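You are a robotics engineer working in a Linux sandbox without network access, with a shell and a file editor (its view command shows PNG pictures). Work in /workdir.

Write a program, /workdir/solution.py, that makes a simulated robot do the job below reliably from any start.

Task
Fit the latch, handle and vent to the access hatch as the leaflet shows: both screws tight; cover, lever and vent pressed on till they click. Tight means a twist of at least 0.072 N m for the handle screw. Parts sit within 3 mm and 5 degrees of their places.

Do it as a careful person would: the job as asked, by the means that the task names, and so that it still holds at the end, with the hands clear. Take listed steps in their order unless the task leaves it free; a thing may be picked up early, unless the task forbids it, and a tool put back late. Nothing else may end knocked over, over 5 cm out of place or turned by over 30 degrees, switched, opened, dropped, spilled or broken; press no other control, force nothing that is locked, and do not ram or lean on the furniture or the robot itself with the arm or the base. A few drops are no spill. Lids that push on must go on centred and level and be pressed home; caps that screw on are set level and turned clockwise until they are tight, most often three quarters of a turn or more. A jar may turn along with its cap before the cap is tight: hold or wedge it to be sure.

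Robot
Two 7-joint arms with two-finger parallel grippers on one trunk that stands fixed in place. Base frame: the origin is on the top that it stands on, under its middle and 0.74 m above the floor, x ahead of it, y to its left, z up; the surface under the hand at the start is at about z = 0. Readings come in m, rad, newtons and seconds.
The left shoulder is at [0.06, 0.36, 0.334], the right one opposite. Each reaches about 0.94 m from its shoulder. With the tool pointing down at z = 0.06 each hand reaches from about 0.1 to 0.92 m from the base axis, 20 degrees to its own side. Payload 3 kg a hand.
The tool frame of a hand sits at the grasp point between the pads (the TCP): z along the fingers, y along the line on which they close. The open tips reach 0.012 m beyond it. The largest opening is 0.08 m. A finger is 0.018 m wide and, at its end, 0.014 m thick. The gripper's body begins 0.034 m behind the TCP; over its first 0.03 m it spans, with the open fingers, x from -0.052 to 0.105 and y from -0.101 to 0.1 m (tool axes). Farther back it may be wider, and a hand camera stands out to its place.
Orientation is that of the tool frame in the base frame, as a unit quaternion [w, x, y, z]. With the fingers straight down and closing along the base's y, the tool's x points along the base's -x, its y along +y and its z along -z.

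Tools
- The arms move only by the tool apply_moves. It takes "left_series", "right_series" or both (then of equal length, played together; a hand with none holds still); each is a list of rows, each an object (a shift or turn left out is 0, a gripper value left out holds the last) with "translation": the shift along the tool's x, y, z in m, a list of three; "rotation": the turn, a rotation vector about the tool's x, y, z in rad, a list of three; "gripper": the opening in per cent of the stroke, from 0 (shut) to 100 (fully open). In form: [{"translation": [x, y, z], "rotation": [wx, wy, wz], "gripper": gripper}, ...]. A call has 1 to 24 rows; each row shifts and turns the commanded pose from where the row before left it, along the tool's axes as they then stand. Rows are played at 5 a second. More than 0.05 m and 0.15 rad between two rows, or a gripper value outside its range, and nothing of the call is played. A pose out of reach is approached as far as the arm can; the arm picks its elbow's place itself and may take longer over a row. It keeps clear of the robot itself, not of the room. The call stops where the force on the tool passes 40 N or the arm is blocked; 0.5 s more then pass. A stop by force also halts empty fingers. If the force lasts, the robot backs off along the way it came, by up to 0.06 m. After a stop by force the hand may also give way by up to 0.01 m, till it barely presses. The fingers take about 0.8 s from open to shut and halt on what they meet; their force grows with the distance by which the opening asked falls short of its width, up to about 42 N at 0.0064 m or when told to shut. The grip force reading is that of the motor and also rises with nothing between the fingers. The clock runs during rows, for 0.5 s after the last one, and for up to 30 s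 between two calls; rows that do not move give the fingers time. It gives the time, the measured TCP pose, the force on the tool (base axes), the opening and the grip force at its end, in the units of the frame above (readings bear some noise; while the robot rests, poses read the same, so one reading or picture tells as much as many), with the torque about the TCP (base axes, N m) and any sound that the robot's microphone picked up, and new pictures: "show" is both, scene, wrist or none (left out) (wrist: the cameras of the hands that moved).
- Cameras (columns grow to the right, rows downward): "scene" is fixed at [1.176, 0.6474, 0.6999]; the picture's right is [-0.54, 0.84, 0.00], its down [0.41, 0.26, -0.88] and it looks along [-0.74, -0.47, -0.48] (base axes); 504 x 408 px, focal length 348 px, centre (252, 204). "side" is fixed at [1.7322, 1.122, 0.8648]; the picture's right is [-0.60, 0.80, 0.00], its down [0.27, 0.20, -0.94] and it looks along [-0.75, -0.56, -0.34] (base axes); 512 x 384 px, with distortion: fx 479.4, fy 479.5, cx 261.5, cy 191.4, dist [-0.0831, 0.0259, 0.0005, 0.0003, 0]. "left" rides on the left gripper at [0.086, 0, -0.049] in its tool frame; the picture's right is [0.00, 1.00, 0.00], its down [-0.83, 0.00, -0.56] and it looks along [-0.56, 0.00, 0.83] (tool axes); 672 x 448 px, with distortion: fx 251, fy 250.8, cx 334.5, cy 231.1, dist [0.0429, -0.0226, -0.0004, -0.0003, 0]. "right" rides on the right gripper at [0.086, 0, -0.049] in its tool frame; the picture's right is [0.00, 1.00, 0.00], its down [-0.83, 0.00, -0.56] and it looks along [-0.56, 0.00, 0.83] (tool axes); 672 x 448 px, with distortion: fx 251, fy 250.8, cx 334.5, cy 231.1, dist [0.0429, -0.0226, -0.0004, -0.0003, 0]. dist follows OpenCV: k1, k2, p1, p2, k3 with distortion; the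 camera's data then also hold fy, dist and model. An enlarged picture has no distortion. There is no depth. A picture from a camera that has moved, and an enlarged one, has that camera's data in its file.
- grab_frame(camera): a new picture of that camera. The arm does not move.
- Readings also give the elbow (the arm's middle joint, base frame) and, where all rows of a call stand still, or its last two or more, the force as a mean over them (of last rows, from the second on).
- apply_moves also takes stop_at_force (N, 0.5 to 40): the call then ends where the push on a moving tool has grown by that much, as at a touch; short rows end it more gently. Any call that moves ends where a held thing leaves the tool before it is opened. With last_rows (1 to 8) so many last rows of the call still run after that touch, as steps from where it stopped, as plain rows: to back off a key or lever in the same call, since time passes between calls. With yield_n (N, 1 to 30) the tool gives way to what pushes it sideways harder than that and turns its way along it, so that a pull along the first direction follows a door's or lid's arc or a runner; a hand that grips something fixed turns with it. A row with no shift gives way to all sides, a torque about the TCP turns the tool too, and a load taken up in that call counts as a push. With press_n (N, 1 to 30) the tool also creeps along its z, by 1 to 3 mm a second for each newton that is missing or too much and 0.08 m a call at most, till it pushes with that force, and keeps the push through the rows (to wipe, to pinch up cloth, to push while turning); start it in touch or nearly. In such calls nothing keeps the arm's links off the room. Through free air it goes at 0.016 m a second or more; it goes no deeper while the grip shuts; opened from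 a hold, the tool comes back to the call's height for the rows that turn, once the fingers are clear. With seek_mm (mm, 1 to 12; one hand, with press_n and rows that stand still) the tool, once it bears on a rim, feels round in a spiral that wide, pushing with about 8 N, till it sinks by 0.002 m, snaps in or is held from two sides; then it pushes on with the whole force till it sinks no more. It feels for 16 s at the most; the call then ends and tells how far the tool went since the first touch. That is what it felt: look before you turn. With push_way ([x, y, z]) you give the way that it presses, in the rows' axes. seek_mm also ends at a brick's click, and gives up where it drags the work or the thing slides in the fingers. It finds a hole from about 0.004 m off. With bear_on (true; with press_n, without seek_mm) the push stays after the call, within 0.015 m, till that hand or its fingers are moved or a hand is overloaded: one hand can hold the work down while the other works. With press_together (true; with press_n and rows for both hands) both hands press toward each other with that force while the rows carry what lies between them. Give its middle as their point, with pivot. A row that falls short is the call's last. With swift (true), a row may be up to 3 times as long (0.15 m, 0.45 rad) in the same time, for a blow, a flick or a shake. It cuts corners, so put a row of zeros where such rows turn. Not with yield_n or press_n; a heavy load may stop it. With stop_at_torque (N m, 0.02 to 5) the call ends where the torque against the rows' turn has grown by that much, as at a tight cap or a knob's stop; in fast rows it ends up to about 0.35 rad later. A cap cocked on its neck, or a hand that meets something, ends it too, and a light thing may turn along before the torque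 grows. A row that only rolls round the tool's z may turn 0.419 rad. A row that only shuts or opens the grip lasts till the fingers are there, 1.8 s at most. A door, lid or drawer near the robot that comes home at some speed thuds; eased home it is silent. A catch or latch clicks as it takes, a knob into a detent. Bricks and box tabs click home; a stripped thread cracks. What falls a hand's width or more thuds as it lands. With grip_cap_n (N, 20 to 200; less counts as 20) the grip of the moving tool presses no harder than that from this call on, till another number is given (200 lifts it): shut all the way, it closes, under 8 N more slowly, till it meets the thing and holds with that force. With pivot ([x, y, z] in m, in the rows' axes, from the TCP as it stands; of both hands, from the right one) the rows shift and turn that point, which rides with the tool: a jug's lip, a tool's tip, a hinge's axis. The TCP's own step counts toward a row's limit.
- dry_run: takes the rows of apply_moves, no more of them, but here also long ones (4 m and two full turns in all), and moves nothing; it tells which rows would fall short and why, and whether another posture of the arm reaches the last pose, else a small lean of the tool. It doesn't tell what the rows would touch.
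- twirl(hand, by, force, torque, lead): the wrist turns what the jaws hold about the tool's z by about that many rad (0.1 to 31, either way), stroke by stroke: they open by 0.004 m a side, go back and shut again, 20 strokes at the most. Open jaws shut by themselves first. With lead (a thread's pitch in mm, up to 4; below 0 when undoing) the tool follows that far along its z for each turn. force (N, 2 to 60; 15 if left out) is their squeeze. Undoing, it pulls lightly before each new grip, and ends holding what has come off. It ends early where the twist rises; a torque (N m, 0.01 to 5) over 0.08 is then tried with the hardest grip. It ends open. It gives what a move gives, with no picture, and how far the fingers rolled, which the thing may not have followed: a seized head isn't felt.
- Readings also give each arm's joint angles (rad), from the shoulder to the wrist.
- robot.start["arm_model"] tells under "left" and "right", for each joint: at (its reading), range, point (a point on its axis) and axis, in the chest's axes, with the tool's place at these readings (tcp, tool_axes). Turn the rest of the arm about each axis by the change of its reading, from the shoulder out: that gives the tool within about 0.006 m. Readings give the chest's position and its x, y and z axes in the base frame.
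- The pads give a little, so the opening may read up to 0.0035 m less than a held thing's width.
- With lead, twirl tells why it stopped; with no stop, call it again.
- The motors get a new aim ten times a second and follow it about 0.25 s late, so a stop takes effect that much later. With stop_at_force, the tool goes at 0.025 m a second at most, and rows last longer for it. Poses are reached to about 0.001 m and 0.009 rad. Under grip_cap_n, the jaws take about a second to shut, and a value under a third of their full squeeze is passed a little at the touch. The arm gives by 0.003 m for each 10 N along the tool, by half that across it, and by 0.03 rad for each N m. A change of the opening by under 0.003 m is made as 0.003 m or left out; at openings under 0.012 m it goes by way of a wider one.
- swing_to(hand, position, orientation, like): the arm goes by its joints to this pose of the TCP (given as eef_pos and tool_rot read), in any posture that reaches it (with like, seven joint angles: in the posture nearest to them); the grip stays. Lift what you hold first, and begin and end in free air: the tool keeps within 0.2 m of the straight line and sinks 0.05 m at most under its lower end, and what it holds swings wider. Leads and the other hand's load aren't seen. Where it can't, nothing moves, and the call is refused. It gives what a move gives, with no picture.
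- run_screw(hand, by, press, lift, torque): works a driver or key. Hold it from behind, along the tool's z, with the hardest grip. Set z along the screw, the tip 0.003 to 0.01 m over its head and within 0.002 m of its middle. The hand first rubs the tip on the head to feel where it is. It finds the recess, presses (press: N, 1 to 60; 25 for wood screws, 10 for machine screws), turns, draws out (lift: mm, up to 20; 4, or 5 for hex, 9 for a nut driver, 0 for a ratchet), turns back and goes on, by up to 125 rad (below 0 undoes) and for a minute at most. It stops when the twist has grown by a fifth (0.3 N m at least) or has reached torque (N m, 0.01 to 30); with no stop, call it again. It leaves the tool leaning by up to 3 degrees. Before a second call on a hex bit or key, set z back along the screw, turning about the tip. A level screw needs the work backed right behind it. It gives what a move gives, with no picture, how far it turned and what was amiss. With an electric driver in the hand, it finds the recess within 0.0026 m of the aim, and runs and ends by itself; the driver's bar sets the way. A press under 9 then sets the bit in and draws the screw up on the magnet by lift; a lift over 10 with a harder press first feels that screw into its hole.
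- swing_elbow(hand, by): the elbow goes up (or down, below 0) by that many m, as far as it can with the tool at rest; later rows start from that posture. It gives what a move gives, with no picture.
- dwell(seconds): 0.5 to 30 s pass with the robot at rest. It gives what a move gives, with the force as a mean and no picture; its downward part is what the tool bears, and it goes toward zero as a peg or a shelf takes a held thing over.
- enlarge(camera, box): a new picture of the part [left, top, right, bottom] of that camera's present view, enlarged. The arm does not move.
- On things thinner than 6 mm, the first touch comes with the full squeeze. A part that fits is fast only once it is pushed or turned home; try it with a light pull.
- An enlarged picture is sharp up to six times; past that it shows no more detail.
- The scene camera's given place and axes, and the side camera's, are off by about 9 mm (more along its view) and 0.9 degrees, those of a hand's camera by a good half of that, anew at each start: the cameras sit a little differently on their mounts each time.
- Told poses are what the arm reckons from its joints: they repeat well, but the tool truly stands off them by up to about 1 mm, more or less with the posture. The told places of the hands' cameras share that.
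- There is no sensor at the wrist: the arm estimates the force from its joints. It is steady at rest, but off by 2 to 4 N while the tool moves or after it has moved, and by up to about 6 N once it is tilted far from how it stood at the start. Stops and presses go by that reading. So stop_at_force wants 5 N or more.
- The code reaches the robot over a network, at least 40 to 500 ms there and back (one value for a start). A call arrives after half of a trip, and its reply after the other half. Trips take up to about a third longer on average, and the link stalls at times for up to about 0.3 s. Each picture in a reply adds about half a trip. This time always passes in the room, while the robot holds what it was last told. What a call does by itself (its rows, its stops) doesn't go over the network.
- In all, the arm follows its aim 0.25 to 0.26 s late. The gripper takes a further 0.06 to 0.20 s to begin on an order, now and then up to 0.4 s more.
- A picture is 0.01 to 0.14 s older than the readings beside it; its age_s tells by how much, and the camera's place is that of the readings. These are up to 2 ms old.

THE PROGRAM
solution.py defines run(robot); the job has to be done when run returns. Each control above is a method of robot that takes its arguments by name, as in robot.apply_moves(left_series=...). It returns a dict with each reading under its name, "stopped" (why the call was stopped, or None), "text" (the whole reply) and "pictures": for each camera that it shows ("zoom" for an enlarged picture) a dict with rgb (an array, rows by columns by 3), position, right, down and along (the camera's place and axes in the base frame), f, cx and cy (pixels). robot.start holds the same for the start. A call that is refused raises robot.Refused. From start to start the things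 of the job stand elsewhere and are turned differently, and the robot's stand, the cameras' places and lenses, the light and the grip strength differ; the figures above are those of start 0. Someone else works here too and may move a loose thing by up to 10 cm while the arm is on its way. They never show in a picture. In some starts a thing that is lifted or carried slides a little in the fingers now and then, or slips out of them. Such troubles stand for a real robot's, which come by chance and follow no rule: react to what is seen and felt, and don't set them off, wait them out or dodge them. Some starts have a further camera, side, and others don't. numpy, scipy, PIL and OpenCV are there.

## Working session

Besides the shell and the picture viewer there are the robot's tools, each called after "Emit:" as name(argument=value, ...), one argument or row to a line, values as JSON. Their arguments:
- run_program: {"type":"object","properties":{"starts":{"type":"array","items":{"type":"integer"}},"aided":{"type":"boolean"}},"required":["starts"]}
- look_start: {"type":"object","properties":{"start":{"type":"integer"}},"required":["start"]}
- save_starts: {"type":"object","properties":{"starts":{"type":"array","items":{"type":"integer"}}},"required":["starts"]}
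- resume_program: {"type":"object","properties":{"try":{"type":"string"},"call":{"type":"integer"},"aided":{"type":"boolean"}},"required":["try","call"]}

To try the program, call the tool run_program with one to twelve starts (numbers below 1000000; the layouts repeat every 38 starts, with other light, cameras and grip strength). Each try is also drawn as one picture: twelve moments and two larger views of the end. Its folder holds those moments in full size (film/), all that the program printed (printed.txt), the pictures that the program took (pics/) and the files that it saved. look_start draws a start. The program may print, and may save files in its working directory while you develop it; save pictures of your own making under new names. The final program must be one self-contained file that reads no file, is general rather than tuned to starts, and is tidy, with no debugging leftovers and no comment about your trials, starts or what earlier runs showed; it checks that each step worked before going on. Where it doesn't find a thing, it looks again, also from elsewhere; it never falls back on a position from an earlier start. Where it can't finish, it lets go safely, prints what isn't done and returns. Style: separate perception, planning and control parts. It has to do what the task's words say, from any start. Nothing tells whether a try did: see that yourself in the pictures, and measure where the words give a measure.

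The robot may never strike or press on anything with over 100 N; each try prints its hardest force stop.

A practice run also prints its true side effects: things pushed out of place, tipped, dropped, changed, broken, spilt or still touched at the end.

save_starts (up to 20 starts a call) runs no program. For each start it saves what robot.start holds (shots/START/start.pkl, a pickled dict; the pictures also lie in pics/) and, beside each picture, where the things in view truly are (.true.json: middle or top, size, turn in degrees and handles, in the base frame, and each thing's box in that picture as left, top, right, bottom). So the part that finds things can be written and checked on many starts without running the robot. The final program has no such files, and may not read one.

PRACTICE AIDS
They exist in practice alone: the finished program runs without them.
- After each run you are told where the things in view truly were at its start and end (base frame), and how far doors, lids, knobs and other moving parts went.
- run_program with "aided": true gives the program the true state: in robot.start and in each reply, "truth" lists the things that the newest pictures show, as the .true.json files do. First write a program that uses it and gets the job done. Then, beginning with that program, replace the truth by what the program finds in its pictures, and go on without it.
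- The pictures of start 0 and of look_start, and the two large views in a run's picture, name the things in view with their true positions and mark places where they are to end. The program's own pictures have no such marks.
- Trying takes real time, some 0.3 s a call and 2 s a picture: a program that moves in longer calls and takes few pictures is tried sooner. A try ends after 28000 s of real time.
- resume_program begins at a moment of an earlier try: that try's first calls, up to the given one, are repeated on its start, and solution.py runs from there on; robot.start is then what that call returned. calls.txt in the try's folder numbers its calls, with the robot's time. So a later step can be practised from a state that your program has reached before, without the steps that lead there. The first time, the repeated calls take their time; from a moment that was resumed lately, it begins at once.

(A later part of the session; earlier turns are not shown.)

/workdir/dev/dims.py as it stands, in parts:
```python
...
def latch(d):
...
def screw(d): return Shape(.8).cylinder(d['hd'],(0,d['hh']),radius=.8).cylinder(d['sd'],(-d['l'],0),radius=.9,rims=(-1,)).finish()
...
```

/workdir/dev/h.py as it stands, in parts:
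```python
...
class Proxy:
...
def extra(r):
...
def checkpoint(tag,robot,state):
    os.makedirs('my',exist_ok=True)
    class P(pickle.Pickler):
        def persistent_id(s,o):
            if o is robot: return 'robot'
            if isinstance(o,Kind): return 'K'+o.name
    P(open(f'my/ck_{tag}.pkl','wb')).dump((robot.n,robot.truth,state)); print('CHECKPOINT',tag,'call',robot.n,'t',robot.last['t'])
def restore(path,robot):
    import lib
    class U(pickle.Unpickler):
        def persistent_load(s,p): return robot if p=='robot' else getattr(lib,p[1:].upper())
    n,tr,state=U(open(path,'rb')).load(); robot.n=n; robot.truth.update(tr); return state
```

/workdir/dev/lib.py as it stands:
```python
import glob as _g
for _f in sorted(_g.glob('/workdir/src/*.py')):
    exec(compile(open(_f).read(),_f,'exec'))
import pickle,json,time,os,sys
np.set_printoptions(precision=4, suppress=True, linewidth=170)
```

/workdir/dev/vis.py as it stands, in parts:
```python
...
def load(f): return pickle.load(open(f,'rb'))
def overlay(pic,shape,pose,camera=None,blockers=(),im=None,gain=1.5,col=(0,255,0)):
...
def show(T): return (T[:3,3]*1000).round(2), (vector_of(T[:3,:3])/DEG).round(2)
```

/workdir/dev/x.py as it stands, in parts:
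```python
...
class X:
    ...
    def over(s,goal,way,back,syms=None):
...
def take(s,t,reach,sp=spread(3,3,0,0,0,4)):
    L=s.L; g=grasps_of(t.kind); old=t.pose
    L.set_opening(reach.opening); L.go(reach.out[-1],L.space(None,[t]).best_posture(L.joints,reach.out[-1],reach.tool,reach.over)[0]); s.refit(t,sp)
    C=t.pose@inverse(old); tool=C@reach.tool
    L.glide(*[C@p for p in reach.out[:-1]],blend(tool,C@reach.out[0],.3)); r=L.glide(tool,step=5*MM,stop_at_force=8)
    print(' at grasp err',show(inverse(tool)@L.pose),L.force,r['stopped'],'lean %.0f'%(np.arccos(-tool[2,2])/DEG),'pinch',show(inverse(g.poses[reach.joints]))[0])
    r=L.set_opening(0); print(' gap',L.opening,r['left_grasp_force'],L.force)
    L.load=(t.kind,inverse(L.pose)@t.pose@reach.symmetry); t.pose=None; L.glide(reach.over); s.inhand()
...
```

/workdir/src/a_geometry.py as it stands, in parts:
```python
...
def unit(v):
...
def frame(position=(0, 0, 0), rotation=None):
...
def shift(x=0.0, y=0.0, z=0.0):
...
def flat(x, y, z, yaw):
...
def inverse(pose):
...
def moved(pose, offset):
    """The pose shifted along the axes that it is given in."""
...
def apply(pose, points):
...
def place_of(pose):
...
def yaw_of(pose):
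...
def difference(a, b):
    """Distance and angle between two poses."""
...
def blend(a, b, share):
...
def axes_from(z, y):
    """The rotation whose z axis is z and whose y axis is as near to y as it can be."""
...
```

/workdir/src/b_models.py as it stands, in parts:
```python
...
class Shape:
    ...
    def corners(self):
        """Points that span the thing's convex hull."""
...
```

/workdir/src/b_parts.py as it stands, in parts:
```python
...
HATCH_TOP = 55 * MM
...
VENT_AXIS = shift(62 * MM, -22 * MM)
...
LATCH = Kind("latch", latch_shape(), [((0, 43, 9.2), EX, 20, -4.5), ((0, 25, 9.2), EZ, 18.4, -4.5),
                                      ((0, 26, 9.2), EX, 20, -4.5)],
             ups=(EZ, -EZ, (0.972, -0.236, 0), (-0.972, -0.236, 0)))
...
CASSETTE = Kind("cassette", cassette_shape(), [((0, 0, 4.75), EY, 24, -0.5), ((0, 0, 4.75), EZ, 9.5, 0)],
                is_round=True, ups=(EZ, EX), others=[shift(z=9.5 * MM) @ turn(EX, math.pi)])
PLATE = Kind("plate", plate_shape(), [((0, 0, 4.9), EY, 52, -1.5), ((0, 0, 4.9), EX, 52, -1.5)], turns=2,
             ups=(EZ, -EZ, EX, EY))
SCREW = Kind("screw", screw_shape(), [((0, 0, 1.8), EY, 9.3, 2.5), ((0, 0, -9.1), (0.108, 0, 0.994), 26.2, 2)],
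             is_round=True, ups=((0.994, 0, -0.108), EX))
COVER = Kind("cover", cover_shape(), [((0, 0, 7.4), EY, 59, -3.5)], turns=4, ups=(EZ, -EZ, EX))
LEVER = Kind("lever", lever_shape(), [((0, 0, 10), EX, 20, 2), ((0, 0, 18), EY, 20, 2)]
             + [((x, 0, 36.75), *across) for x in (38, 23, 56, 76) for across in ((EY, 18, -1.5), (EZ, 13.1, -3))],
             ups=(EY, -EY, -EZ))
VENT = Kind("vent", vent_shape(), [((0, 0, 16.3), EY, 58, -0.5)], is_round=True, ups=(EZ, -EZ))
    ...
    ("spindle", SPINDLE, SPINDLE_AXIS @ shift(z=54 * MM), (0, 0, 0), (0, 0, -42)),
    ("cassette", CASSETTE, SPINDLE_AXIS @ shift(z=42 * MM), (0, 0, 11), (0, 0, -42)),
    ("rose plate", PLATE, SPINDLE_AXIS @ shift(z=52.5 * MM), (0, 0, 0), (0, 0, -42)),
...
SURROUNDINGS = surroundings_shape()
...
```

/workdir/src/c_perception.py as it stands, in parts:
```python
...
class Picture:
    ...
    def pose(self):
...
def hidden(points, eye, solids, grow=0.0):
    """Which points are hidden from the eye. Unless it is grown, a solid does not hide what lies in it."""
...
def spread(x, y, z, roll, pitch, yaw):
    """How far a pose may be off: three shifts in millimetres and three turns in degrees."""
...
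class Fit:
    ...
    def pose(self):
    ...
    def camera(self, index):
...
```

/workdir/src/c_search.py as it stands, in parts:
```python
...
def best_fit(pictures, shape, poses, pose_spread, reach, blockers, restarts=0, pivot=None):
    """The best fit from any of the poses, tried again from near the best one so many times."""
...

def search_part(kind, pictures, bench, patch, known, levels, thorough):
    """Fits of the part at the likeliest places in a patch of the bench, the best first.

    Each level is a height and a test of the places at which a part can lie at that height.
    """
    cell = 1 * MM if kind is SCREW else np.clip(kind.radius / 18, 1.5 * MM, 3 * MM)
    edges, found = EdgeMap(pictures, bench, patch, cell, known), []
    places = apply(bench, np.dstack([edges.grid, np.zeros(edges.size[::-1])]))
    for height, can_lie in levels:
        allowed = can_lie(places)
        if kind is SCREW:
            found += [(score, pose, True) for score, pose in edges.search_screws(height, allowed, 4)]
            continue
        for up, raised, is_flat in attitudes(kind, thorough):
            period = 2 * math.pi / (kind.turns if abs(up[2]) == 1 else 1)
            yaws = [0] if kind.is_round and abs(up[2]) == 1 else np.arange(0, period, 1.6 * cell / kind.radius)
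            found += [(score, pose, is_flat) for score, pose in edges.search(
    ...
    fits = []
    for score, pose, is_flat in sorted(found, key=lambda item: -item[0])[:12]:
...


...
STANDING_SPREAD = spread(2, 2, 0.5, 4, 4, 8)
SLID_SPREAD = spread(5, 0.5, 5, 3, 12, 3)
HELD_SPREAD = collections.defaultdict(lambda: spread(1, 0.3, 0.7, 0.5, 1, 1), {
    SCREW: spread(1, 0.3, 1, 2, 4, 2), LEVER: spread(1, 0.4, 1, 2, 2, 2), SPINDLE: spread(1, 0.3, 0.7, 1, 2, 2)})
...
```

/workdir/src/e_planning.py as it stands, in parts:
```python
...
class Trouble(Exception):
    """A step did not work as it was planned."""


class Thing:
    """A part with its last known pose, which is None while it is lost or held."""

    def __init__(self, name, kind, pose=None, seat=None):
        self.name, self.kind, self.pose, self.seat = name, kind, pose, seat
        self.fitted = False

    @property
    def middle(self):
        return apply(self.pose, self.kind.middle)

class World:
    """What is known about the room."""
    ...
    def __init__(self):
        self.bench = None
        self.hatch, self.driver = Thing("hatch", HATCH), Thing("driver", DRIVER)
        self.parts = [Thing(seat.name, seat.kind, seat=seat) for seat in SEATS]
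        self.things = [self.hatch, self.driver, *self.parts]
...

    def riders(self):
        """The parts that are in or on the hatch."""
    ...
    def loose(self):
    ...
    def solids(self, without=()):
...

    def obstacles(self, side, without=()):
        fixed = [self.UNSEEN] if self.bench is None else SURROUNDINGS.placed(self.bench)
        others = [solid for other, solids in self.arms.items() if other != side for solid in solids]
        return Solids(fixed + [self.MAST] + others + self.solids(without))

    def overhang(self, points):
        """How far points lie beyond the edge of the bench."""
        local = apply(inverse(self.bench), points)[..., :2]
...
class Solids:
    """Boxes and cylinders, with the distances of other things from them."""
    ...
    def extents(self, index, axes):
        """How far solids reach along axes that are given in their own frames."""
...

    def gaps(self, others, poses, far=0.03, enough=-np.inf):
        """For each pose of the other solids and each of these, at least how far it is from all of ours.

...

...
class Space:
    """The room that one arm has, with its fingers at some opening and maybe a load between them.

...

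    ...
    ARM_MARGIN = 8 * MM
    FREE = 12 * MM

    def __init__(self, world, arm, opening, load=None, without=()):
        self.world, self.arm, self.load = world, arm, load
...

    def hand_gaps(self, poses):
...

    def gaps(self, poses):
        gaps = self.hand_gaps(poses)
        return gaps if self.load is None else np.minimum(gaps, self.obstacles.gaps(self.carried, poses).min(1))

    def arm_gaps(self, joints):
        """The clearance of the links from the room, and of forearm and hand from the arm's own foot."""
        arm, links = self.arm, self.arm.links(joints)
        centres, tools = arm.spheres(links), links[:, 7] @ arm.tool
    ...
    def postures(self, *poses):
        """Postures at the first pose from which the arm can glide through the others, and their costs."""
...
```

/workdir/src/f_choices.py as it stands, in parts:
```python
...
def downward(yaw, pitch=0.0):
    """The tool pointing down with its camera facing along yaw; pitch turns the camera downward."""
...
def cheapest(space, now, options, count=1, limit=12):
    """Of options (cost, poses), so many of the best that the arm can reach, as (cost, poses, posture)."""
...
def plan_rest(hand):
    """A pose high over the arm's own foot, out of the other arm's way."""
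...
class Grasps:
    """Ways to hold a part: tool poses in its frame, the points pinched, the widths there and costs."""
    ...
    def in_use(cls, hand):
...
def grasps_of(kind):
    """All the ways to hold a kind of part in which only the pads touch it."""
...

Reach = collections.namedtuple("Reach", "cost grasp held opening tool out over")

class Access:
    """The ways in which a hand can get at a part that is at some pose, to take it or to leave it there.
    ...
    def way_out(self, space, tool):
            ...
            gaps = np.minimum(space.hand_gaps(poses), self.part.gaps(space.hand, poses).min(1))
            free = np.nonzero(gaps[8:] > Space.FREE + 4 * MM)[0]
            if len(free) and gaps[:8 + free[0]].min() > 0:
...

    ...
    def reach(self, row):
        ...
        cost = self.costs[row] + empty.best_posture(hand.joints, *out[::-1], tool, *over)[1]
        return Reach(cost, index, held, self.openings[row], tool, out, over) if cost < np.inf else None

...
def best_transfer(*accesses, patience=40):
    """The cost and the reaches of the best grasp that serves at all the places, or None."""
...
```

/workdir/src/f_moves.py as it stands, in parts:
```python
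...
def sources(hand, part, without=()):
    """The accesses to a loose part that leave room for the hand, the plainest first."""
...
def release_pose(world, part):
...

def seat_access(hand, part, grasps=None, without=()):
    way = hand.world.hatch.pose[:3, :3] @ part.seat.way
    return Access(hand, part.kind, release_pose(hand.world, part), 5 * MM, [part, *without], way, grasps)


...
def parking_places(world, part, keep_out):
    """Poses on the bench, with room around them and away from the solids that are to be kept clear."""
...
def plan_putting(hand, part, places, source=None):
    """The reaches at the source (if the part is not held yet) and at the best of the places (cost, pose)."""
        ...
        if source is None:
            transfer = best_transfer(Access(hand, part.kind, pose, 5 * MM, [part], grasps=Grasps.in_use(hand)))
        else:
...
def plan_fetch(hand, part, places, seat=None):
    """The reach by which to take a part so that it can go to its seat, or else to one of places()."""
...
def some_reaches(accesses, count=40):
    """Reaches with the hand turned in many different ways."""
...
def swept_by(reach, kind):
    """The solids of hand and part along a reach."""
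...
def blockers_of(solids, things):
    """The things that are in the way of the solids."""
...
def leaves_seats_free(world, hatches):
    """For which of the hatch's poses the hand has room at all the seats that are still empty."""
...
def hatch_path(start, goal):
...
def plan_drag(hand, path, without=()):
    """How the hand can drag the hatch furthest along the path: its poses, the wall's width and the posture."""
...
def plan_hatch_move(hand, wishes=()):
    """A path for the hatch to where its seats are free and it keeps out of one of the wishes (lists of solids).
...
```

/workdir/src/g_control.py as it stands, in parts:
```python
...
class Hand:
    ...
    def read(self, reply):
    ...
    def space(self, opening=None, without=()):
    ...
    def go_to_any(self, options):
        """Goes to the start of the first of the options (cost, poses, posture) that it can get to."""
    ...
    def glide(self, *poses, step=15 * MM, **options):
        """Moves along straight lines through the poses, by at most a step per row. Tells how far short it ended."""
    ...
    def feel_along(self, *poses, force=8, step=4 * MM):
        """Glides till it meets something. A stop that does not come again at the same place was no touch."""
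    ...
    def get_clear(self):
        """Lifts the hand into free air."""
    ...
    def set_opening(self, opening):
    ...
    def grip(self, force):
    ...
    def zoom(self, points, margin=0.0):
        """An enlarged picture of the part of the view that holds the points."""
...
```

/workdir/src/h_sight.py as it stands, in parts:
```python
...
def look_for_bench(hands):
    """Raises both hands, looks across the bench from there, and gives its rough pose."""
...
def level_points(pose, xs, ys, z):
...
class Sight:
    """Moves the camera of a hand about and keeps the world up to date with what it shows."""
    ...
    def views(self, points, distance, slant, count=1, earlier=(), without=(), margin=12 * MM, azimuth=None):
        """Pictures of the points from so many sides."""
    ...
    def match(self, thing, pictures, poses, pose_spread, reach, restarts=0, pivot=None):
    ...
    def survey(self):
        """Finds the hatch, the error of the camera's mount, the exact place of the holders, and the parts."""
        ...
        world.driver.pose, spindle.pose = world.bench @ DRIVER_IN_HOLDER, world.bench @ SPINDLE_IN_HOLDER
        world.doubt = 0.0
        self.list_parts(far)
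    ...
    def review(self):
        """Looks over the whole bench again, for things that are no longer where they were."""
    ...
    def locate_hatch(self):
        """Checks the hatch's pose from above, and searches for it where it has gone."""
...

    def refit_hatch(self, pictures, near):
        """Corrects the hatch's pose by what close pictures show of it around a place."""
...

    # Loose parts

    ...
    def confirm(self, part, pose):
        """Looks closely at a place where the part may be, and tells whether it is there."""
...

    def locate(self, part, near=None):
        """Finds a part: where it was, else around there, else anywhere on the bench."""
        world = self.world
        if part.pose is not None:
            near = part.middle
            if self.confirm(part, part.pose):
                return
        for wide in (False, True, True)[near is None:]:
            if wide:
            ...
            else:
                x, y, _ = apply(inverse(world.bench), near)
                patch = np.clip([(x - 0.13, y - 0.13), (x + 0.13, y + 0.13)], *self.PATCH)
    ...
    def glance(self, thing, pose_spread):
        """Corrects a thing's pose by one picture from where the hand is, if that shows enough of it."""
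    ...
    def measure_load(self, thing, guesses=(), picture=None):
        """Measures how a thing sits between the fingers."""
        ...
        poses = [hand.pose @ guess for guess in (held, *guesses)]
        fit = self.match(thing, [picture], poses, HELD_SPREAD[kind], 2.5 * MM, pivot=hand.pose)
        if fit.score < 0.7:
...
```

```bash
cd /workdir; python3 - <<'E'
p='src/e_planning.py'; s=open(p).read()
s=s.replace('''    """A step did not work as it was planned."""
''','''    """A step did not work as it was planned."""


class Dropped(Trouble):
    """What the hand held has left it."""


class Lost(Trouble):
    """A thing was not found, wherever it was looked for."""
''')
s=s.replace('''        self.fitted = False

    @property''','''        self.fitted = False
        self.was_held = False
        self.last_place = None

    @property''')
s=s.replace('''        self.bench = None
        self.hatch,''','''        self.bench = None
        self.is_surveyed = False
        self.hatch,''')
s=s.replace('''    def obstacles(self, side, without=()):
        fixed = [self.UNSEEN] if self.bench is None else SURROUNDINGS.placed(self.bench)
        others = [solid for other, solids in self.arms.items() if other != side for solid in solids]
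        return Solids(fixed + [self.MAST] + others + self.solids(without))
''','''    def obstacles(self, side, without=()):
        fixed = [self.UNSEEN] if self.bench is None else SURROUNDINGS.placed(self.bench)
        if self.bench is not None and not self.is_surveyed:
            fixed.append((True, self.bench, np.array([0.06, 0.06, 0.24])))
        others = [solid for other, solids in self.arms.items() if other != side for solid in solids]
        return Solids(fixed + [self.MAST] + others + self.solids(without))
''')
s=s.replace('''    FREE = 12 * MM
''','''    FREE = 12 * MM
    CLUTTER = 56 * MM
''')
s=s.replace('''    def gaps(self, poses):
        gaps = self.hand_gaps(poses)
        return gaps if self.load is None else np.minimum(gaps, self.obstacles.gaps(self.carried, poses).min(1))
''','''    def gaps(self, poses):
        """The clearance in free air, which begins above whatever may lie on the bench unnoticed."""
        gaps = np.minimum(self.hand_gaps(poses), self.hand.lowest(poses) - self.CLUTTER)
        if self.load is not None:
            gaps = np.min([gaps, self.obstacles.gaps(self.carried, poses).min(1), self.carried.lowest(poses) - self.CLUTTER], 0)
        return gaps
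''')
s=s.replace('''    def gaps(self, others, poses, far''','''    def lowest(self, poses):
        """The height of our lowest point, for each pose that we may be put in."""
        placed = np.asarray(poses)[:, None] @ self.poses
        return (placed[..., 2, 3] - self.extents(slice(None), placed[..., 2:3, :3])[..., 0]).min(1)

    def gaps(self, others, poses, far''')
open(p,'w').write(s)
p='src/f_choices.py'; s=open(p).read()
s=s.replace("free = np.nonzero(gaps[8:] > Space.FREE + 4 * MM)[0]","free = np.nonzero(np.minimum(gaps, space.hand.lowest(poses) - Space.CLUTTER)[8:] > Space.FREE + 4 * MM)[0]")
open(p,'w').write(s)
p='src/h_sight.py'; s=open(p).read()
s=s.replace("world.doubt = 0.0","world.is_surveyed = True")
a=s.index("    def refit_hatch("); b=s.index("    # Loose parts")
s=s[:a]+'''    def refit_hatch(self, pictures, near, anchor=None):
        """Corrects the hatch's pose by what close pictures show around a place, of it or of a part on it."""
        hatch = self.world.hatch
        anchor = anchor or hatch
        fit = self.match(anchor, pictures, [anchor.pose], spread(2, 2, 0, 0, 0, 0.3), 3 * MM, pivot=frame(near))
        if fit.score < 0.45:
            raise Trouble("the hatch is not where it was")
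        self.world.move_hatch(fit.pose @ inverse(anchor.pose) @ hatch.pose)

'''+s[b:]
s=s.replace('''    def locate(self, part, near=None):
        """Finds a part: where it was, else around there, else anywhere on the bench."""
        world = self.world
        if part.pose is not None:
            near = part.middle
            if self.confirm(part, part.pose):
                return
        for wide in (False, True, True)[near is None:]:''','''    def locate(self, part):
        """Finds a part: where it was, else around there, else anywhere on the bench."""
        world = self.world
        if part.pose is not None:
            part.last_place = part.middle
            if self.confirm(part, part.pose):
                return
        for wide in (False, True, True)[part.last_place is None:]:''').replace("apply(inverse(world.bench), near)","apply(inverse(world.bench), part.last_place)")
s=s.replace("fit = self.match(thing, [picture], poses, HELD_SPREAD[kind], 2.5 * MM, pivot=hand.pose)","fit = self.match(thing, [picture], poses, NUDGED_SPREAD if guesses else HELD_SPREAD[kind], 2.5 * MM, pivot=hand.pose)")
s+='''
    # What has been fitted

    def inspect(self, part):
        """Looks at a part that was left at its seat. Gives its pose there, or None if it is not there."""
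        world, kind = self.world, part.kind
        home = seated_like(world, part, part.pose)
        points = apply(home, kind.corners)
        points = points[points[:, 2] > 0.05] if kind is not LATCH else points[kind.corners[:, 1] > 0.05]
        azimuths = [yaw_of(home) + turned * DEG for turned in (60, 120)] if kind is LATCH else [None, None]
        pictures = []
        for azimuth in azimuths:
            pictures += self.views(points, 0.13 + kind.radius, (45 if kind is LATCH else 32) * DEG, 1, pictures,
                                   [world.hatch, *world.riders()][kind is LATCH:], 25 * MM, azimuth)
        guess, part.pose = part.pose, home
        self.refit_hatch(pictures, points.mean(0), anchor_of(world, part))
        home = part.pose
        blockers = world.solids([part, world.hatch] if kind is CASSETTE else [part])
        fit = best_fit(pictures, kind.shape, [home, guess], SEATED_SPREAD, 3 * MM, blockers, 2)
        return fit.pose if fit.score > 0.4 else None
'''
open(p,'w').write(s)
p='src/c_search.py'; s=open(p).read()
s=s.replace("SLID_SPREAD =","SEATED_SPREAD = spread(1.5, 1.5, 3, 2, 2, 2)\nNUDGED_SPREAD = spread(2, 2, 1, 5, 3, 8)\nSLID_SPREAD =")
open(p,'w').write(s)
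p='src/f_moves.py'; s=open(p).read()
s=s.replace('''def seat_access(hand, part, grasps=None, without=()):
    way = hand.world.hatch.pose[:3, :3] @ part.seat.way
    return Access(hand, part.kind, release_pose(hand.world, part), 5 * MM, [part, *without], way, grasps)
''','''def seated_like(world, part, pose):
    """The pose of the part at its seat that is most like the given one."""
    return min((world.hatch.pose @ part.seat.home @ copy for copy in part.kind.symmetries),
               key=lambda home: difference(home, pose)[1])


def anchor_of(world, part):
    """The thing that shows best where the part's seat is."""
    kind = {SCREW: PLATE, COVER: PLATE, LEVER: COVER}.get(part.kind)
    return next((other for other in world.parts if other.kind is kind), world.hatch)


def seat_access(hand, part, without=()):
    way = hand.world.hatch.pose[:3, :3] @ part.seat.way
    return Access(hand, part.kind, release_pose(hand.world, part), 5 * MM, [part, *without], way)


def plan_leaving(hand, part, pose, way=-0.03 * EZ):
    """The reach by which the part that the hand holds gets to a pose, or as near above it as the fingers allow."""
    for raised in (0, 1 * MM, 2.5 * MM):
        transfer = best_transfer(Access(hand, part.kind, moved(pose, EZ * raised), 5 * MM, [part], way, Grasps.in_use(hand)))
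        if transfer:
            return transfer[0] + 400 * raised, transfer[1]
    return None


def plan_delivery(hand, part):
    transfer = plan_leaving(hand, part, release_pose(hand.world, part), hand.world.hatch.pose[:3, :3] @ part.seat.way)
    return transfer and transfer[1]
''')
s=s.replace("transfer = best_transfer(Access(hand, part.kind, pose, 5 * MM, [part], grasps=Grasps.in_use(hand)))","transfer = plan_leaving(hand, part, pose)")
open(p,'w').write(s)
p='src/b_parts.py'; s=open(p).read()
s=s.replace("shift(z=42 * MM), (0, 0, 11), (0, 0, -42))","shift(z=42 * MM), (0, 0, 9.3), (0, 0, -43))")
open(p,'w').write(s)
E
cat > src/i_handling.py <<'E'


# ======================================================================================
# Control: taking, putting down and making room
# ======================================================================================

class Handling:
    """Moves things about with one hand."""

    FIRM, GENTLE = 200, 25

    def __init__(self, hand, sight):
        self.hand, self.sight, self.world = hand, sight, hand.world
        self.held = None

    def take(self, thing, reach):
        hand, kind, planned = self.hand, thing.kind, thing.pose
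        has_room = hand.space(hand.FULL_OPENING).gaps(reach.out[-1:])[0] > 8 * MM
        hand.set_opening(hand.FULL_OPENING if has_room else reach.opening)
        hand.go(*reach.out[::-1], reach.tool, *reach.over, without=[thing])
        self.sight.glance(thing, GLANCE_SPREAD)
        correction = thing.pose @ inverse(planned)
        way_in = [correction @ pose for pose in (*reach.out[::-1], reach.tool)]
        hand.set_opening(reach.opening)
        if hand.feel_along(*way_in[1:]) > 2 * MM:
            hand.glide(*way_in[-2::-1])
            raise Trouble(f"the fingers met something on their way to the {thing.name}")
        hand.grip(self.GENTLE if kind in (COVER, VENT) else self.FIRM)
        if hand.opening < 0.6 * grasps_of(kind).widths[reach.grasp] - 3 * MM and not reach.is_nudged or hand.opening < 1 * MM:
            hand.set_opening(reach.opening)
            hand.glide(*way_in[-2::-1])
            raise Trouble(f"the fingers missed the {thing.name}")
        unturned = inverse(hand.pose) @ thing.pose
        unturned[1, 3] -= apply(unturned, place_of(inverse(reach.held)))[1]
        thing.last_place, thing.pose, thing.was_held = thing.middle, None, True
        self.held, hand.load = thing, (kind, reach.held)
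        hand.glide(*(correction @ pose for pose in reach.over), step=8 * MM)
        self.sight.measure_load(thing, [blend(reach.held, unturned, share) for share in (0.5, 1)] if reach.is_nudged else ())

    def let_go(self, opening, way_out):
        """Opens the fingers and leaves by a way that is given as seen from the tool."""
        hand, thing, tool = self.hand, self.held, self.hand.aim
        thing.pose = hand.pose @ hand.load[1]
        self.held = hand.load = None
        hand.set_opening(opening)
        hand.glide(*(tool @ pose for pose in way_out), step=8 * MM)

    def put_down(self, places):
        """Leaves the held part at the best of the places."""
        hand, part = self.hand, self.held
        for _ in range(3):
            reaches = plan_putting(hand, part, places)
            if not reaches:
                break
            reach, held = reaches[0], hand.load[1]
            hand.go(*reach.over[::-1], reach.tool, *reach.out, without=[part])
            self.sight.measure_load(part)
            if has_shifted(part.kind, held, hand.load[1], 2 * MM):
                continue
            hand.glide(reach.over[0])
            if hand.feel_along(reach.tool) < 4 * MM:
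                return self.let_go(reach.opening, [inverse(reach.tool) @ pose for pose in reach.out])
            hand.glide(*reach.over)
            places = [place for place in places if np.linalg.norm(place[1][:2, 3] - (reach.tool @ held)[:2, 3]) > 0.03]
        raise Trouble(f"there is no place to put the {part.name} down")

    def park(self, part, keep_out):
        """Moves a loose part out of the way, if it can be reached, and tells whether it could."""
        self.sight.locate(part)
        places = list(parking_places(self.world, part, keep_out))
        reach = plan_fetch(self.hand, part, lambda: places)
        if reach:
            self.take(part, reach)
            self.put_down(places)
        return bool(reach)

    def drag_hatch(self, goal):
        """Slides the hatch over the bench by one of its walls, in as many strokes as that takes."""
        hand, world, lift = self.hand, self.world, EZ * 45 * MM
        for _ in range(6):
            distance, angle = difference(world.hatch.pose, goal)
            if distance < 6 * MM and angle < 3 * DEG:
                return
            planned = world.hatch.pose
            drag = plan_drag(hand, hatch_path(planned, goal))
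            if not drag:
                break
            tools, width, posture = drag
            hand.set_opening(width + 8 * MM)
            hand.go(moved(tools[0], lift), posture=posture)
            around = level_points(planned @ VENT_AXIS, (-0.04, 0.07), (-0.08, 0.04), HATCH_TOP)
            self.sight.refit_hatch([hand.zoom(around)], place_of(tools[0]))
            grasp = inverse(planned) @ tools[0]
            if hand.feel_along(world.hatch.pose @ grasp) < 2 * MM:
                hand.grip(self.FIRM)
                hand.glide(*tools[1:], step=5 * MM)
                world.move_hatch(flat(*(hand.pose @ inverse(grasp))[:2, 3], 0, yaw_of(hand.pose @ inverse(grasp))))
                hand.set_opening(width + 8 * MM)
            hand.glide(moved(hand.pose, lift), step=8 * MM)
            self.sight.locate_hatch()
        raise Trouble("the hatch could not be slid to where it is needed")

    def move_hatch(self, wishes=()):
        for path, in_the_way, keep_out in itertools.islice(plan_hatch_move(self.hand, wishes), 4):
            if all(self.park(part, keep_out) for part in in_the_way):
                return self.drag_hatch(path[-1])
        raise Trouble("there is no room to move the hatch")

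    def make_way(self, part, at_seat):
        """Moves what keeps the hand from a part, or from its seat."""
        hand, world = self.hand, self.world
        others = [other for other in world.loose() if other is not part]
        if at_seat:
            accesses, movable = [seat_access(hand, part, others)], others
        else:
            accesses, movable = sources(hand, part, [world.hatch, *world.riders(), *others]), [world.hatch, *others]
        rooms = [swept_by(reach, part.kind) for reach in some_reaches(accesses)]
        options = [(room, blockers_of(room, movable)) for room in rooms]
        for room, blockers in sorted(options, key=lambda option: len(option[1]) + 2 * (world.hatch in option[1]))[:4]:
            if blockers == [world.hatch]:
                return self.move_hatch([room for room, blockers in options if blockers == [world.hatch]])
            if blockers and all(self.park(other, room) for other in blockers if other is not world.hatch):
                return
        raise Trouble(f"the hand can't get at the {part.name}" + "'s seat" * at_seat)

    def fetch(self, part):
        """Gets the part into the hand in a way that lets it go to its seat, and gives the reach there."""
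        hand, world = self.hand, self.world
        for _ in range(9):
            if self.held is None:
                if not leaves_seats_free(world, world.hatch.pose[None]).all():
                    self.move_hatch()
                self.sight.locate(part)
            seat = seat_access(hand, part)
            stops = functools.cache(functools.partial(rank_stopovers, hand, part, seat))
            if self.held is None:
                is_open = bool(best_transfer(seat))
                reach = is_open and plan_fetch(hand, part, stops, seat)
                if not reach:
                    self.make_way(part, at_seat=not is_open)
                    continue
                self.take(part, reach)
            delivery = plan_delivery(hand, part)
            if delivery:
                return delivery
            self.put_down(stops())
        raise Trouble(f"the {part.name} could not be got into the right grip")
E
cat >> src/f_moves.py <<'E'
E
python3 - <<'E'
p='/workdir/src/f_choices.py'; s=open(p).read()
s=s.replace('"cost grasp held opening tool out over")','"cost grasp held opening tool out over is_nudged")').replace("tool, out, over) if cost < np.inf","tool, out, over, self.is_nudged) if cost < np.inf")
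open(p,'w').write(s)
p='/workdir/src/c_search.py'; s=open(p).read()
s=s.replace("SEATED_SPREAD =","GLANCE_SPREAD = spread(1.5, 1.5, 0, 0, 0, 3)\nSEATED_SPREAD =")
open(p,'w').write(s)
p='/workdir/src/f_moves.py'; s=open(p).read()
s=s.replace('''def anchor_of(''','''def has_shifted(kind, before, after, tolerance):
    return np.linalg.norm(apply(before, kind.corners) - apply(after, kind.corners), axis=1).max() > tolerance


def anchor_of(''')
open(p,'w').write(s)
E
cat dev/o1 dev/o2 | cut -c1-260
```

```text
0 ros:30/30 (fir:2/8) fir:45/45 way:second screw HATCH [60. -0.] 0 (sec:23/8) sec:45/45 (lev:15/15) (lev:30/60) (lev:52/38) lev:30/60 72s
1 (lat:8/8) fir:43/52 (sec:15/4) sec:45/45 (lev:1/0) (lev:45/45) (lev:0/0) (lev:0/0) (lev:0/0) (lev:0/0) (lev:0/0) FAIL loop lever 42s
2 park latch [520, -30] park cassette [535, 60] HATCH [ 15. 105.] 30 (fir:45/0) fir:36/60 (sec:30/0) sec:44/52 (lev:8/8) lev:45/45 49s
19 (fir:6/0) fir:45/45 (sec:2/7) sec:45/45 (lev:37/53) (lev:0/0) (lev:0/0) (lev:0/0) (lev:0/0) (lev:0/0) (lev:0/0) FAIL loop lever 53s
20 [no hatch move] 1s
21 spi:22/23 fir:43/52 sec:43/53 (lev:30/60) (lev:37/53) lev:30/60 28s
22 (fir:3/3) fir:45/45 (sec:15/3) sec:45/45 (lev:15/15) (lev:30/60) (lev:52/37) lev:30/60 44s
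23 park latch [505, 210] park first screw [535, -45] park rose cover [400, 165] HATCH [ 0. 75.] 45 (fir:15/3) fir:45/45 (sec:3/3) sec:45/45 (lev:27/0) lev:30/60 52s
```

```bash
cd /workdir; cat > src/j_job.py <<'E'


# ======================================================================================
# The job
# ======================================================================================

class Job:
    ATTEMPTS = 6
    PRESS_FORCE = 30
    SCREW_TORQUE = 0.12
    # For the parts that click on: the height of the face to press, and the opening to press it with.
    PRESSED = {COVER: (14.8 * MM, 30 * MM), LEVER: (44.8 * MM, 0.0), VENT: (20.7 * MM, 20 * MM)}

    def __init__(self, robot):
        self.robot, self.world = robot, World()
        self.hands = [Hand(robot, side, self.world) for side in ("left", "right")]
        self.hand = self.sight = self.handling = None
        self.left_at_seat = None
        self.tight = []

    def steps(self):
        parts = self.world.parts
        screws = [part for part in parts if part.kind is SCREW]
        first, last = parts.index(screws[0]) + len(screws), functools.partial
        return ([("find the hatch and the parts", self.get_ready)]
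                + [(f"fit the {part.name}", last(self.fit, part)) for part in parts[:first]]
                + [(f"tighten the {screw.name}", last(self.tighten, screw)) for screw in screws]
                + [("put the driver back", self.return_driver)]
                + [(f"fit the {part.name}", last(self.fit, part)) for part in parts[first:]])

    def get_ready(self):
        world = self.world
        world.bench = look_for_bench(self.hands)
        world.driver.pose = world.bench @ DRIVER_IN_HOLDER
        poses = [world.bench @ frame((x, y, 0.25), downward(0)) for x in (0, 0.25, 0.5) for y in (0, 0.1, 0.2)]
        idle, self.hand = sorted(self.hands[::-1], key=lambda hand: sum(len(hand.arm.postures(pose)) > 0 for pose in poses))
        idle.go(plan_rest(idle))
        self.sight = Sight(self.hand)
        self.handling = Handling(self.hand, self.sight)
        self.sight.survey()

    # Fitting a part

    def fit(self, part):
        if self.left_at_seat is not part:
            self.insert(part, self.handling.fetch(part))
        if part.kind is LATCH:
            self.push_latch(part)
        elif part.kind in self.PRESSED:
            self.press(part)
        self.check(part)

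    def align(self, part):
        """Measures the seat and the part in the fingers in one picture."""
        hand, world = self.hand, self.world
        seat = apply(release_pose(world, part), part.kind.corners)
        around = level_points(frame(seat.mean(0) * (1, 1, 0)), (-0.035, 0.035), (-0.035, 0.035), HATCH_TOP)
        picture = hand.zoom(np.vstack([around, apply(hand.pose @ hand.load[1], part.kind.corners)]), 5 * MM)
        self.sight.measure_load(part, picture=picture)
        self.sight.refit_hatch([picture], seat.mean(0), anchor_of(world, part))

    def insert(self, part, reach):
        hand, world, planned = self.hand, self.world, self.hand.load[1]
        copy = inverse(release_pose(world, part)) @ reach.tool @ planned
        way = world.hatch.pose[:3, :3] @ part.seat.way

        def tool_at(offset):
            return moved(release_pose(world, part) @ copy @ inverse(hand.load[1]), offset)

        hand.go(*reach.over[::-1], reach.tool, *reach.out, without=[part])
        self.align(part)
        if has_shifted(part.kind, planned, hand.load[1], 3 * MM):
            raise Trouble(f"the {part.name} has slid in the fingers")
        hand.glide(tool_at(-way))
        self.align(part)
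        hand.glide(tool_at(-way))
        across = axes_from(way, EY if abs(way[2]) else EZ)[:, :2]
        for offset in [(0, 0)] + [(r * math.cos(a), r * math.sin(a)) for r in (0.8, 1.6) for a in np.arange(6) * 2.1 + r]:
            aside = across @ offset * MM
            hand.glide(tool_at(aside + unit(way) * ((hand.aim - tool_at(0))[:3, 3] @ unit(way))))
            if hand.feel_along(tool_at(aside), step=3 * MM) < 1.5 * MM or part.kind in self.PRESSED and self.is_entered(part):
                self.left_at_seat = part
                return self.handling.let_go(reach.opening, [inverse(reach.tool) @ pose for pose in reach.out])
            hand.glide(moved(hand.pose, -3 * MM * unit(way)))
        hand.glide(tool_at(-way))
        raise Trouble(f"the {part.name} does not go into its seat")

    def is_entered(self, part):
        """Whether a part that has to be pressed on has come to where that begins."""
        height = (inverse(self.world.hatch.pose @ part.seat.home) @ self.hand.pose @ self.hand.load[1])[2, 3]
        return height < {COVER: 5 * MM, LEVER: 12 * MM, VENT: 8 * MM}[part.kind]

    def push_latch(self, latch):
        """Pushes the latch home by its faceplate, with a finger on either side of the bolt."""
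        hand, world = self.hand, self.world
        home = world.hatch.pose @ latch.seat.home
        out = max((inverse(home) @ latch.pose)[1, 3], 0) + 8 * MM
        hand.set_opening(24 * MM)
        ends = [home @ frame((0, 69 * MM, 13.5 * MM), downward(yaw)) for yaw in (90 * DEG, -90 * DEG)]
        paths = [[moved(end, home[:3, 1] * out + EZ * 0.05), moved(end, home[:3, 1] * out), end] for end in ends]
        above, before, end = hand.go_to_any(cheapest(hand.space(without=[latch]), hand.joints, [(0, p) for p in paths], 2))
        if hand.feel_along(before) < 2 * MM:
            hand.feel_along(end, step=3 * MM)
            latch.pose = home
        hand.glide(before, above)

    def press(self, part):
        """Presses a part on from above, with the fingertips."""
        hand, world = self.hand, self.world
        height, opening = self.PRESSED[part.kind]
        top = world.hatch.pose @ part.seat.home @ shift(z=height + Grasps.TIP)
        hand.set_opening(opening)
        tools = [frame(place_of(top), downward(yaw_of(top) + yaw)) for yaw in np.arange(8) * 45 * DEG]
        room = hand.space(without=[part]).hand_gaps(tools)
        options = [(0.0, [moved(tool, EZ * 0.04), tool]) for tool, gap in zip(tools, room) if gap > 2 * MM]
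        above, tool = hand.go_to_any(cheapest(hand.space(without=[part]), hand.joints, options, 3))
        hand.glide(moved(tool, EZ * 15 * MM))
        hand.glide(moved(tool, -EZ * 12 * MM), step=1.5 * MM, stop_at_force=self.PRESS_FORCE)
        hand.glide(above)
        part.pose = seated_like(world, part, part.pose)

    def check(self, part):
        """Looks whether the part sits at its seat. If it does not, it counts as loose again."""
        pose = self.sight.inspect(part)
        if pose is None:
            self.left_at_seat = None
            raise Trouble(f"the {part.name} is not at its seat")
        home = seated_like(self.world, part, pose)
        off = apply(inverse(home) @ pose, part.kind.corners) - part.kind.corners
        part.pose = pose
        aside, above = np.linalg.norm(off[:, :2].mean(0)), off[:, 2].max()
        if part.kind is SCREW:
            is_home = aside < 3 * MM and above < 20 * MM
        else:
            is_home = aside < 2 * MM and above < (3 * MM if part.kind in (SPINDLE, CASSETTE) else 1.5 * MM)
        if not is_home:
            if not (part.kind is LATCH or part.kind in self.PRESSED and aside < 2 * MM):
                self.left_at_seat = None
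            raise Trouble(f"the {part.name} is {aside / MM:.1f} mm beside and {above / MM:.1f} mm above its seat")
        part.pose, part.fitted, self.left_at_seat = pose if part.kind is SCREW else home, True, None

    # The screws

    def take_driver(self):
        hand, driver = self.hand, self.world.driver
        points = apply(driver.pose, DRIVER.corners)
        pictures = self.sight.views(points[points[:, 2] > 0.08], 0.22, 45 * DEG, 2, without=[driver])
        fit = self.sight.match(driver, pictures, [driver.pose], spread(2, 2, 0.5, 2, 2, 8), 5 * MM, 2)
        if fit.score < 0.4:
            raise Trouble("the driver is not in its holder")
        driver.pose = fit.pose
        from_behind = grasps_of(DRIVER).poses[:, 2, 2] < -0.999
        transfer = best_transfer(Access(hand, DRIVER, driver.pose, 20 * MM, [driver], -0.08 * EZ, wanted=from_behind))
        if not transfer:
            raise Trouble("the hand can't get at the driver")
        self.handling.take(driver, transfer[1])

    def tighten(self, screw):
        hand, world, driver = self.hand, self.world, self.world.driver
        if self.handling.held is not driver:
            self.take_driver()

        def tool_at(yaw, height):
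            rotation = downward(yaw)
            return frame(apply(screw.pose, (0, 0, 3.6 * MM)) + EZ * height - rotation @ place_of(hand.load[1]), rotation)

        head, solids = apply(screw.pose, SCREW.corners), world.solids([screw])
        options = []
        for yaw in np.arange(12) * 30 * DEG:
            poses = [tool_at(yaw, 0.04), tool_at(yaw, -0.015)]
            if hand.space().hand_gaps(poses).min() > 15 * MM:
                options.append((3 * hidden(head, place_of(poses[1] @ hand.told_mount), solids).mean(), poses))
        above = hand.go_to_any(cheapest(hand.space(), hand.joints, options, 3))[0]
        yaw = yaw_of(above) + math.pi
        for height in (12 * MM, 6 * MM):
            hand.glide(tool_at(yaw, height))
            self.sight.measure_load(driver)
            self.sight.glance(screw, spread(1.5, 1.5, 0.3, 1, 1, 0))
        hand.glide(tool_at(yaw, 5 * MM))
        reply = hand.read(self.robot.run_screw(hand=hand.side, by=120, press=10, torque=self.SCREW_TORQUE))
        hand.aim = hand.pose
        hand.glide(moved(hand.pose, EZ * 0.045))

    def return_driver(self):
        hand, world, driver = self.hand, self.world, self.world.driver
        transfer = plan_leaving(hand, driver, world.bench @ DRIVER_IN_HOLDER, -0.072 * EZ)
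        if not transfer:
            raise Trouble("the driver can't be got to its holder")
        reach = transfer[1]
        hand.go(*reach.over[::-1], reach.tool, *reach.out, without=[driver])
        self.sight.measure_load(driver)
        tool = world.bench @ DRIVER_IN_HOLDER @ inverse(hand.load[1])
        hand.glide(moved(tool, EZ * 0.072))
        if hand.feel_along(tool) > 4 * MM:
            hand.glide(moved(tool, EZ * 0.085))
            raise Trouble("the driver does not go into its holder")
        self.handling.let_go(reach.opening, [inverse(reach.tool) @ pose for pose in reach.out])

    # Going on after trouble

    def recover(self, trouble, attempt):
        hand, handling = self.hand, self.handling
        if handling is None:
            return
        if isinstance(trouble, Dropped):
            handling.held.last_place = place_of(hand.pose)
            handling.held = hand.load = None
        hand.get_clear()
        if handling.held is None and self.world.is_surveyed:
            hand.set_opening(hand.FULL_OPENING)
            if attempt % 2:
                self.sight.review()
            else:
                self.sight.locate_hatch()

    def insist(self, name, step):
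        trouble = None
        for attempt in range(self.ATTEMPTS):
            try:
                if trouble is not None:
                    self.recover(trouble, attempt - 1)
                step()
                return True
            except Trouble as error:
                print(f"Trouble while trying to {name}: {error}.")
                trouble = error
        return False

    def run(self):
        steps = self.steps()
        for index, (name, step) in enumerate(steps):
            if not self.insist(name, step):
                print("Not done:", ", ".join(name for name, _ in steps[index:]) + ".")
                return


def run(robot):
    Job(robot).run()
E
cat > dev/exp.py <<'E'
from rig import *
def run(robot): go(robot)
E
cat > dev/rig.py <<'E'
# dev harness around the real job: logging, overlays, checkpoints
import lib
from h import *
STATE=dict(k=0,robot=None)
def f1(v): return '['+' '.join('%.1f'%x for x in v)+']'
def dshow(T): a,b=show(T); return f1(a)+f1(b)
def log(*a): print('  #%d t%.0f'%(STATE['robot'].n,STATE['robot'].last['t']),*a,flush=True)
_bf=lib.best_fit
def bf(pictures,shape,poses,sp,reach,blockers,restarts=0,pivot=None):
    f=_bf(pictures,shape,poses,sp,reach,blockers,restarts,pivot); fr=sys._getframe(1); who=fr.f_code.co_name
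    if who=='match': who=fr.f_back.f_code.co_name
    if who!='search_part':
        name=[k.name for k in vars(lib).values() if isinstance(k,Kind) and k.shape is shape]; name=name[0] if name else 'x'; STATE['k']+=1
        mid=apply(poses[0],shape.corners().mean(0)); P=frame(mid,pivot[:3,:3] if who=='measure_load' else None)
        log(f"{STATE['k']} {who} {name} s{f.score:.2f} sh{f.share:.2f} d",dshow(inverse(P)@f.pose@inverse(poses[0])@P))
        os.makedirs('my',exist_ok=True); ps=f.pictures[-2:]
        cv2.imwrite(f"my/{STATE['k']:03d}_{who}_{name}.jpg",np.hstack([overlay(p,shape,f.pose,f.camera(f.pictures.index(p)),blockers,gain=1.3) for p in ps]))
    return f
lib.best_fit=bf
def wrap_method(cls,name,before=None,after=None):
    f=getattr(cls,name)
    def g(self,*a,**k):
        if before: before(self,*a,**k)
        r=f(self,*a,**k)
        if after: after(self,r,*a,**k)
        return r
    setattr(cls,name,g)
lean=lambda T:np.arccos(min(1,-T[2,2]))/DEG
wrap_method(Handling,'take',lambda s,t,r:log('TAKE',t.name,'lean %.0f'%lean(r.tool),'open %.0f'%(r.opening/MM),'nudged'*r.is_nudged,'tcp',f1(place_of(inverse(r.held))/MM)),lambda s,_,t,r:log('gap %.1f'%(s.hand.opening/MM)))
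wrap_method(Handling,'let_go',lambda s,*a:log('LETGO',s.held.name,'lean %.0f'%lean(s.hand.pose),'F',f1(s.hand.force),'at',dshow(inverse(s.world.hatch.pose)@s.hand.pose@s.hand.load[1])))
wrap_method(Handling,'drag_hatch',lambda s,g:log('DRAG',dshow(inverse(s.world.bench)@s.world.hatch.pose),'->',dshow(inverse(s.world.bench)@g)))
wrap_method(Handling,'make_way',lambda s,p,at_seat:log('MAKEWAY',p.name,at_seat))
wrap_method(Handling,'park',lambda s,p,k:log('PARK',p.name))
wrap_method(Sight,'survey',None,lambda s,_:log('SURVEY',s.hand.side,'mount',dshow(s.hand.mount),'missing',[p.name for p in s.world.parts if p.pose is None]))
def rd(s,r,reply):
    if STATE['robot'] is None: return
    e=' | '.join(l for l in extra(reply).split(' | ') if l and not l.startswith(('stopped','the call','Enlarged'))) if 'text' in reply else ''
    if reply.get('stopped') or e and reply is not s.robot.start: log('REPLY',(reply.get('stopped') or '')[:70],e[:330],'z %.1f'%(s.pose[2,3]/MM),'F',f1(s.force))
wrap_method(Hand,'read',None,rd)
def go(robot,ck=None,upto=None,patch=None):
    robot=Proxy(robot); t0=time.time()
    if ck: job,first,STATE['k']=restore(ck,robot)
    else: job,first=Job(robot),0
    STATE['robot']=robot
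    if patch: patch(job)
    for i,(name,step) in list(enumerate(job.steps()))[first:upto]:
        print('STEP',i,name,'real %.0f'%(time.time()-t0))
        if not job.insist(name,step): print('GAVE UP',name); break
        checkpoint(str(i+1),robot,(job,i+1,STATE['k']))
    print('END real %.0f'%(time.time()-t0),'calls',robot.n,'t',robot.last['t'])
    return job
E
python3 - <<'E'
p='/workdir/dev/h.py'; s=open(p).read()
s=s.replace("; print('CHECKPOINT',tag,'call',robot.n,'t',robot.last['t'])","; print(' ck',tag,'call',robot.n)")
s=s.replace("            if isinstance(o,Kind): return 'K'+o.name\n","            if isinstance(o,Kind): return 'K'+o.name\n            if isinstance(o,Seat): return 'S%d'%[x is o for x in SEATS].index(True)\n")
s=s.replace("return robot if p=='robot' else getattr(lib,p[1:].upper())","return robot if p=='robot' else SEATS[int(p[1:])] if p[0]=='S' else getattr(lib,p[1:].upper())")
open(p,'w').write(s)
E
cat dev/o1 dev/o2 | cut -c1-260 | grep -v "^\(0\|1\|2\|19\|20\|21\|22\|23\) "; cat solution.py; cd dev; python3 -c "import rig"
```

```text
3 park latch [520, 15] HATCH [ 30. 120.] 15 spi:22/23 (cas:38/38) way:first screw HATCH [ 30. -30.] 0 (fir:2/8) fir:45/45 (sec:9/15) sec:45/45 (lev:37/52) lev:30/60 74s
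4 (fir:15/4) fir:45/45 sec:43/53 (lev:8/8) (lev:45/45) (lev:0/0) (lev:45/45) lev:30/60 38s
24 (fir:30/0) (fir:5/2) fir:45/45 (sec:3/3) sec:45/45 (lev:7/7) (lev:30/60) (lev:53/38) lev:30/60 way:vent HATCH [-15.   0.] 0 ven:30/30 53s
25 (fir:30/0) (fir:1/8) fir:45/45 (sec:30/2) sec:45/45 (lev:22/7) lev:30/60 53s
import sys
sys.path.insert(0,'/workdir/dev')
exec(open('/workdir/dev/exp.py').read())
```

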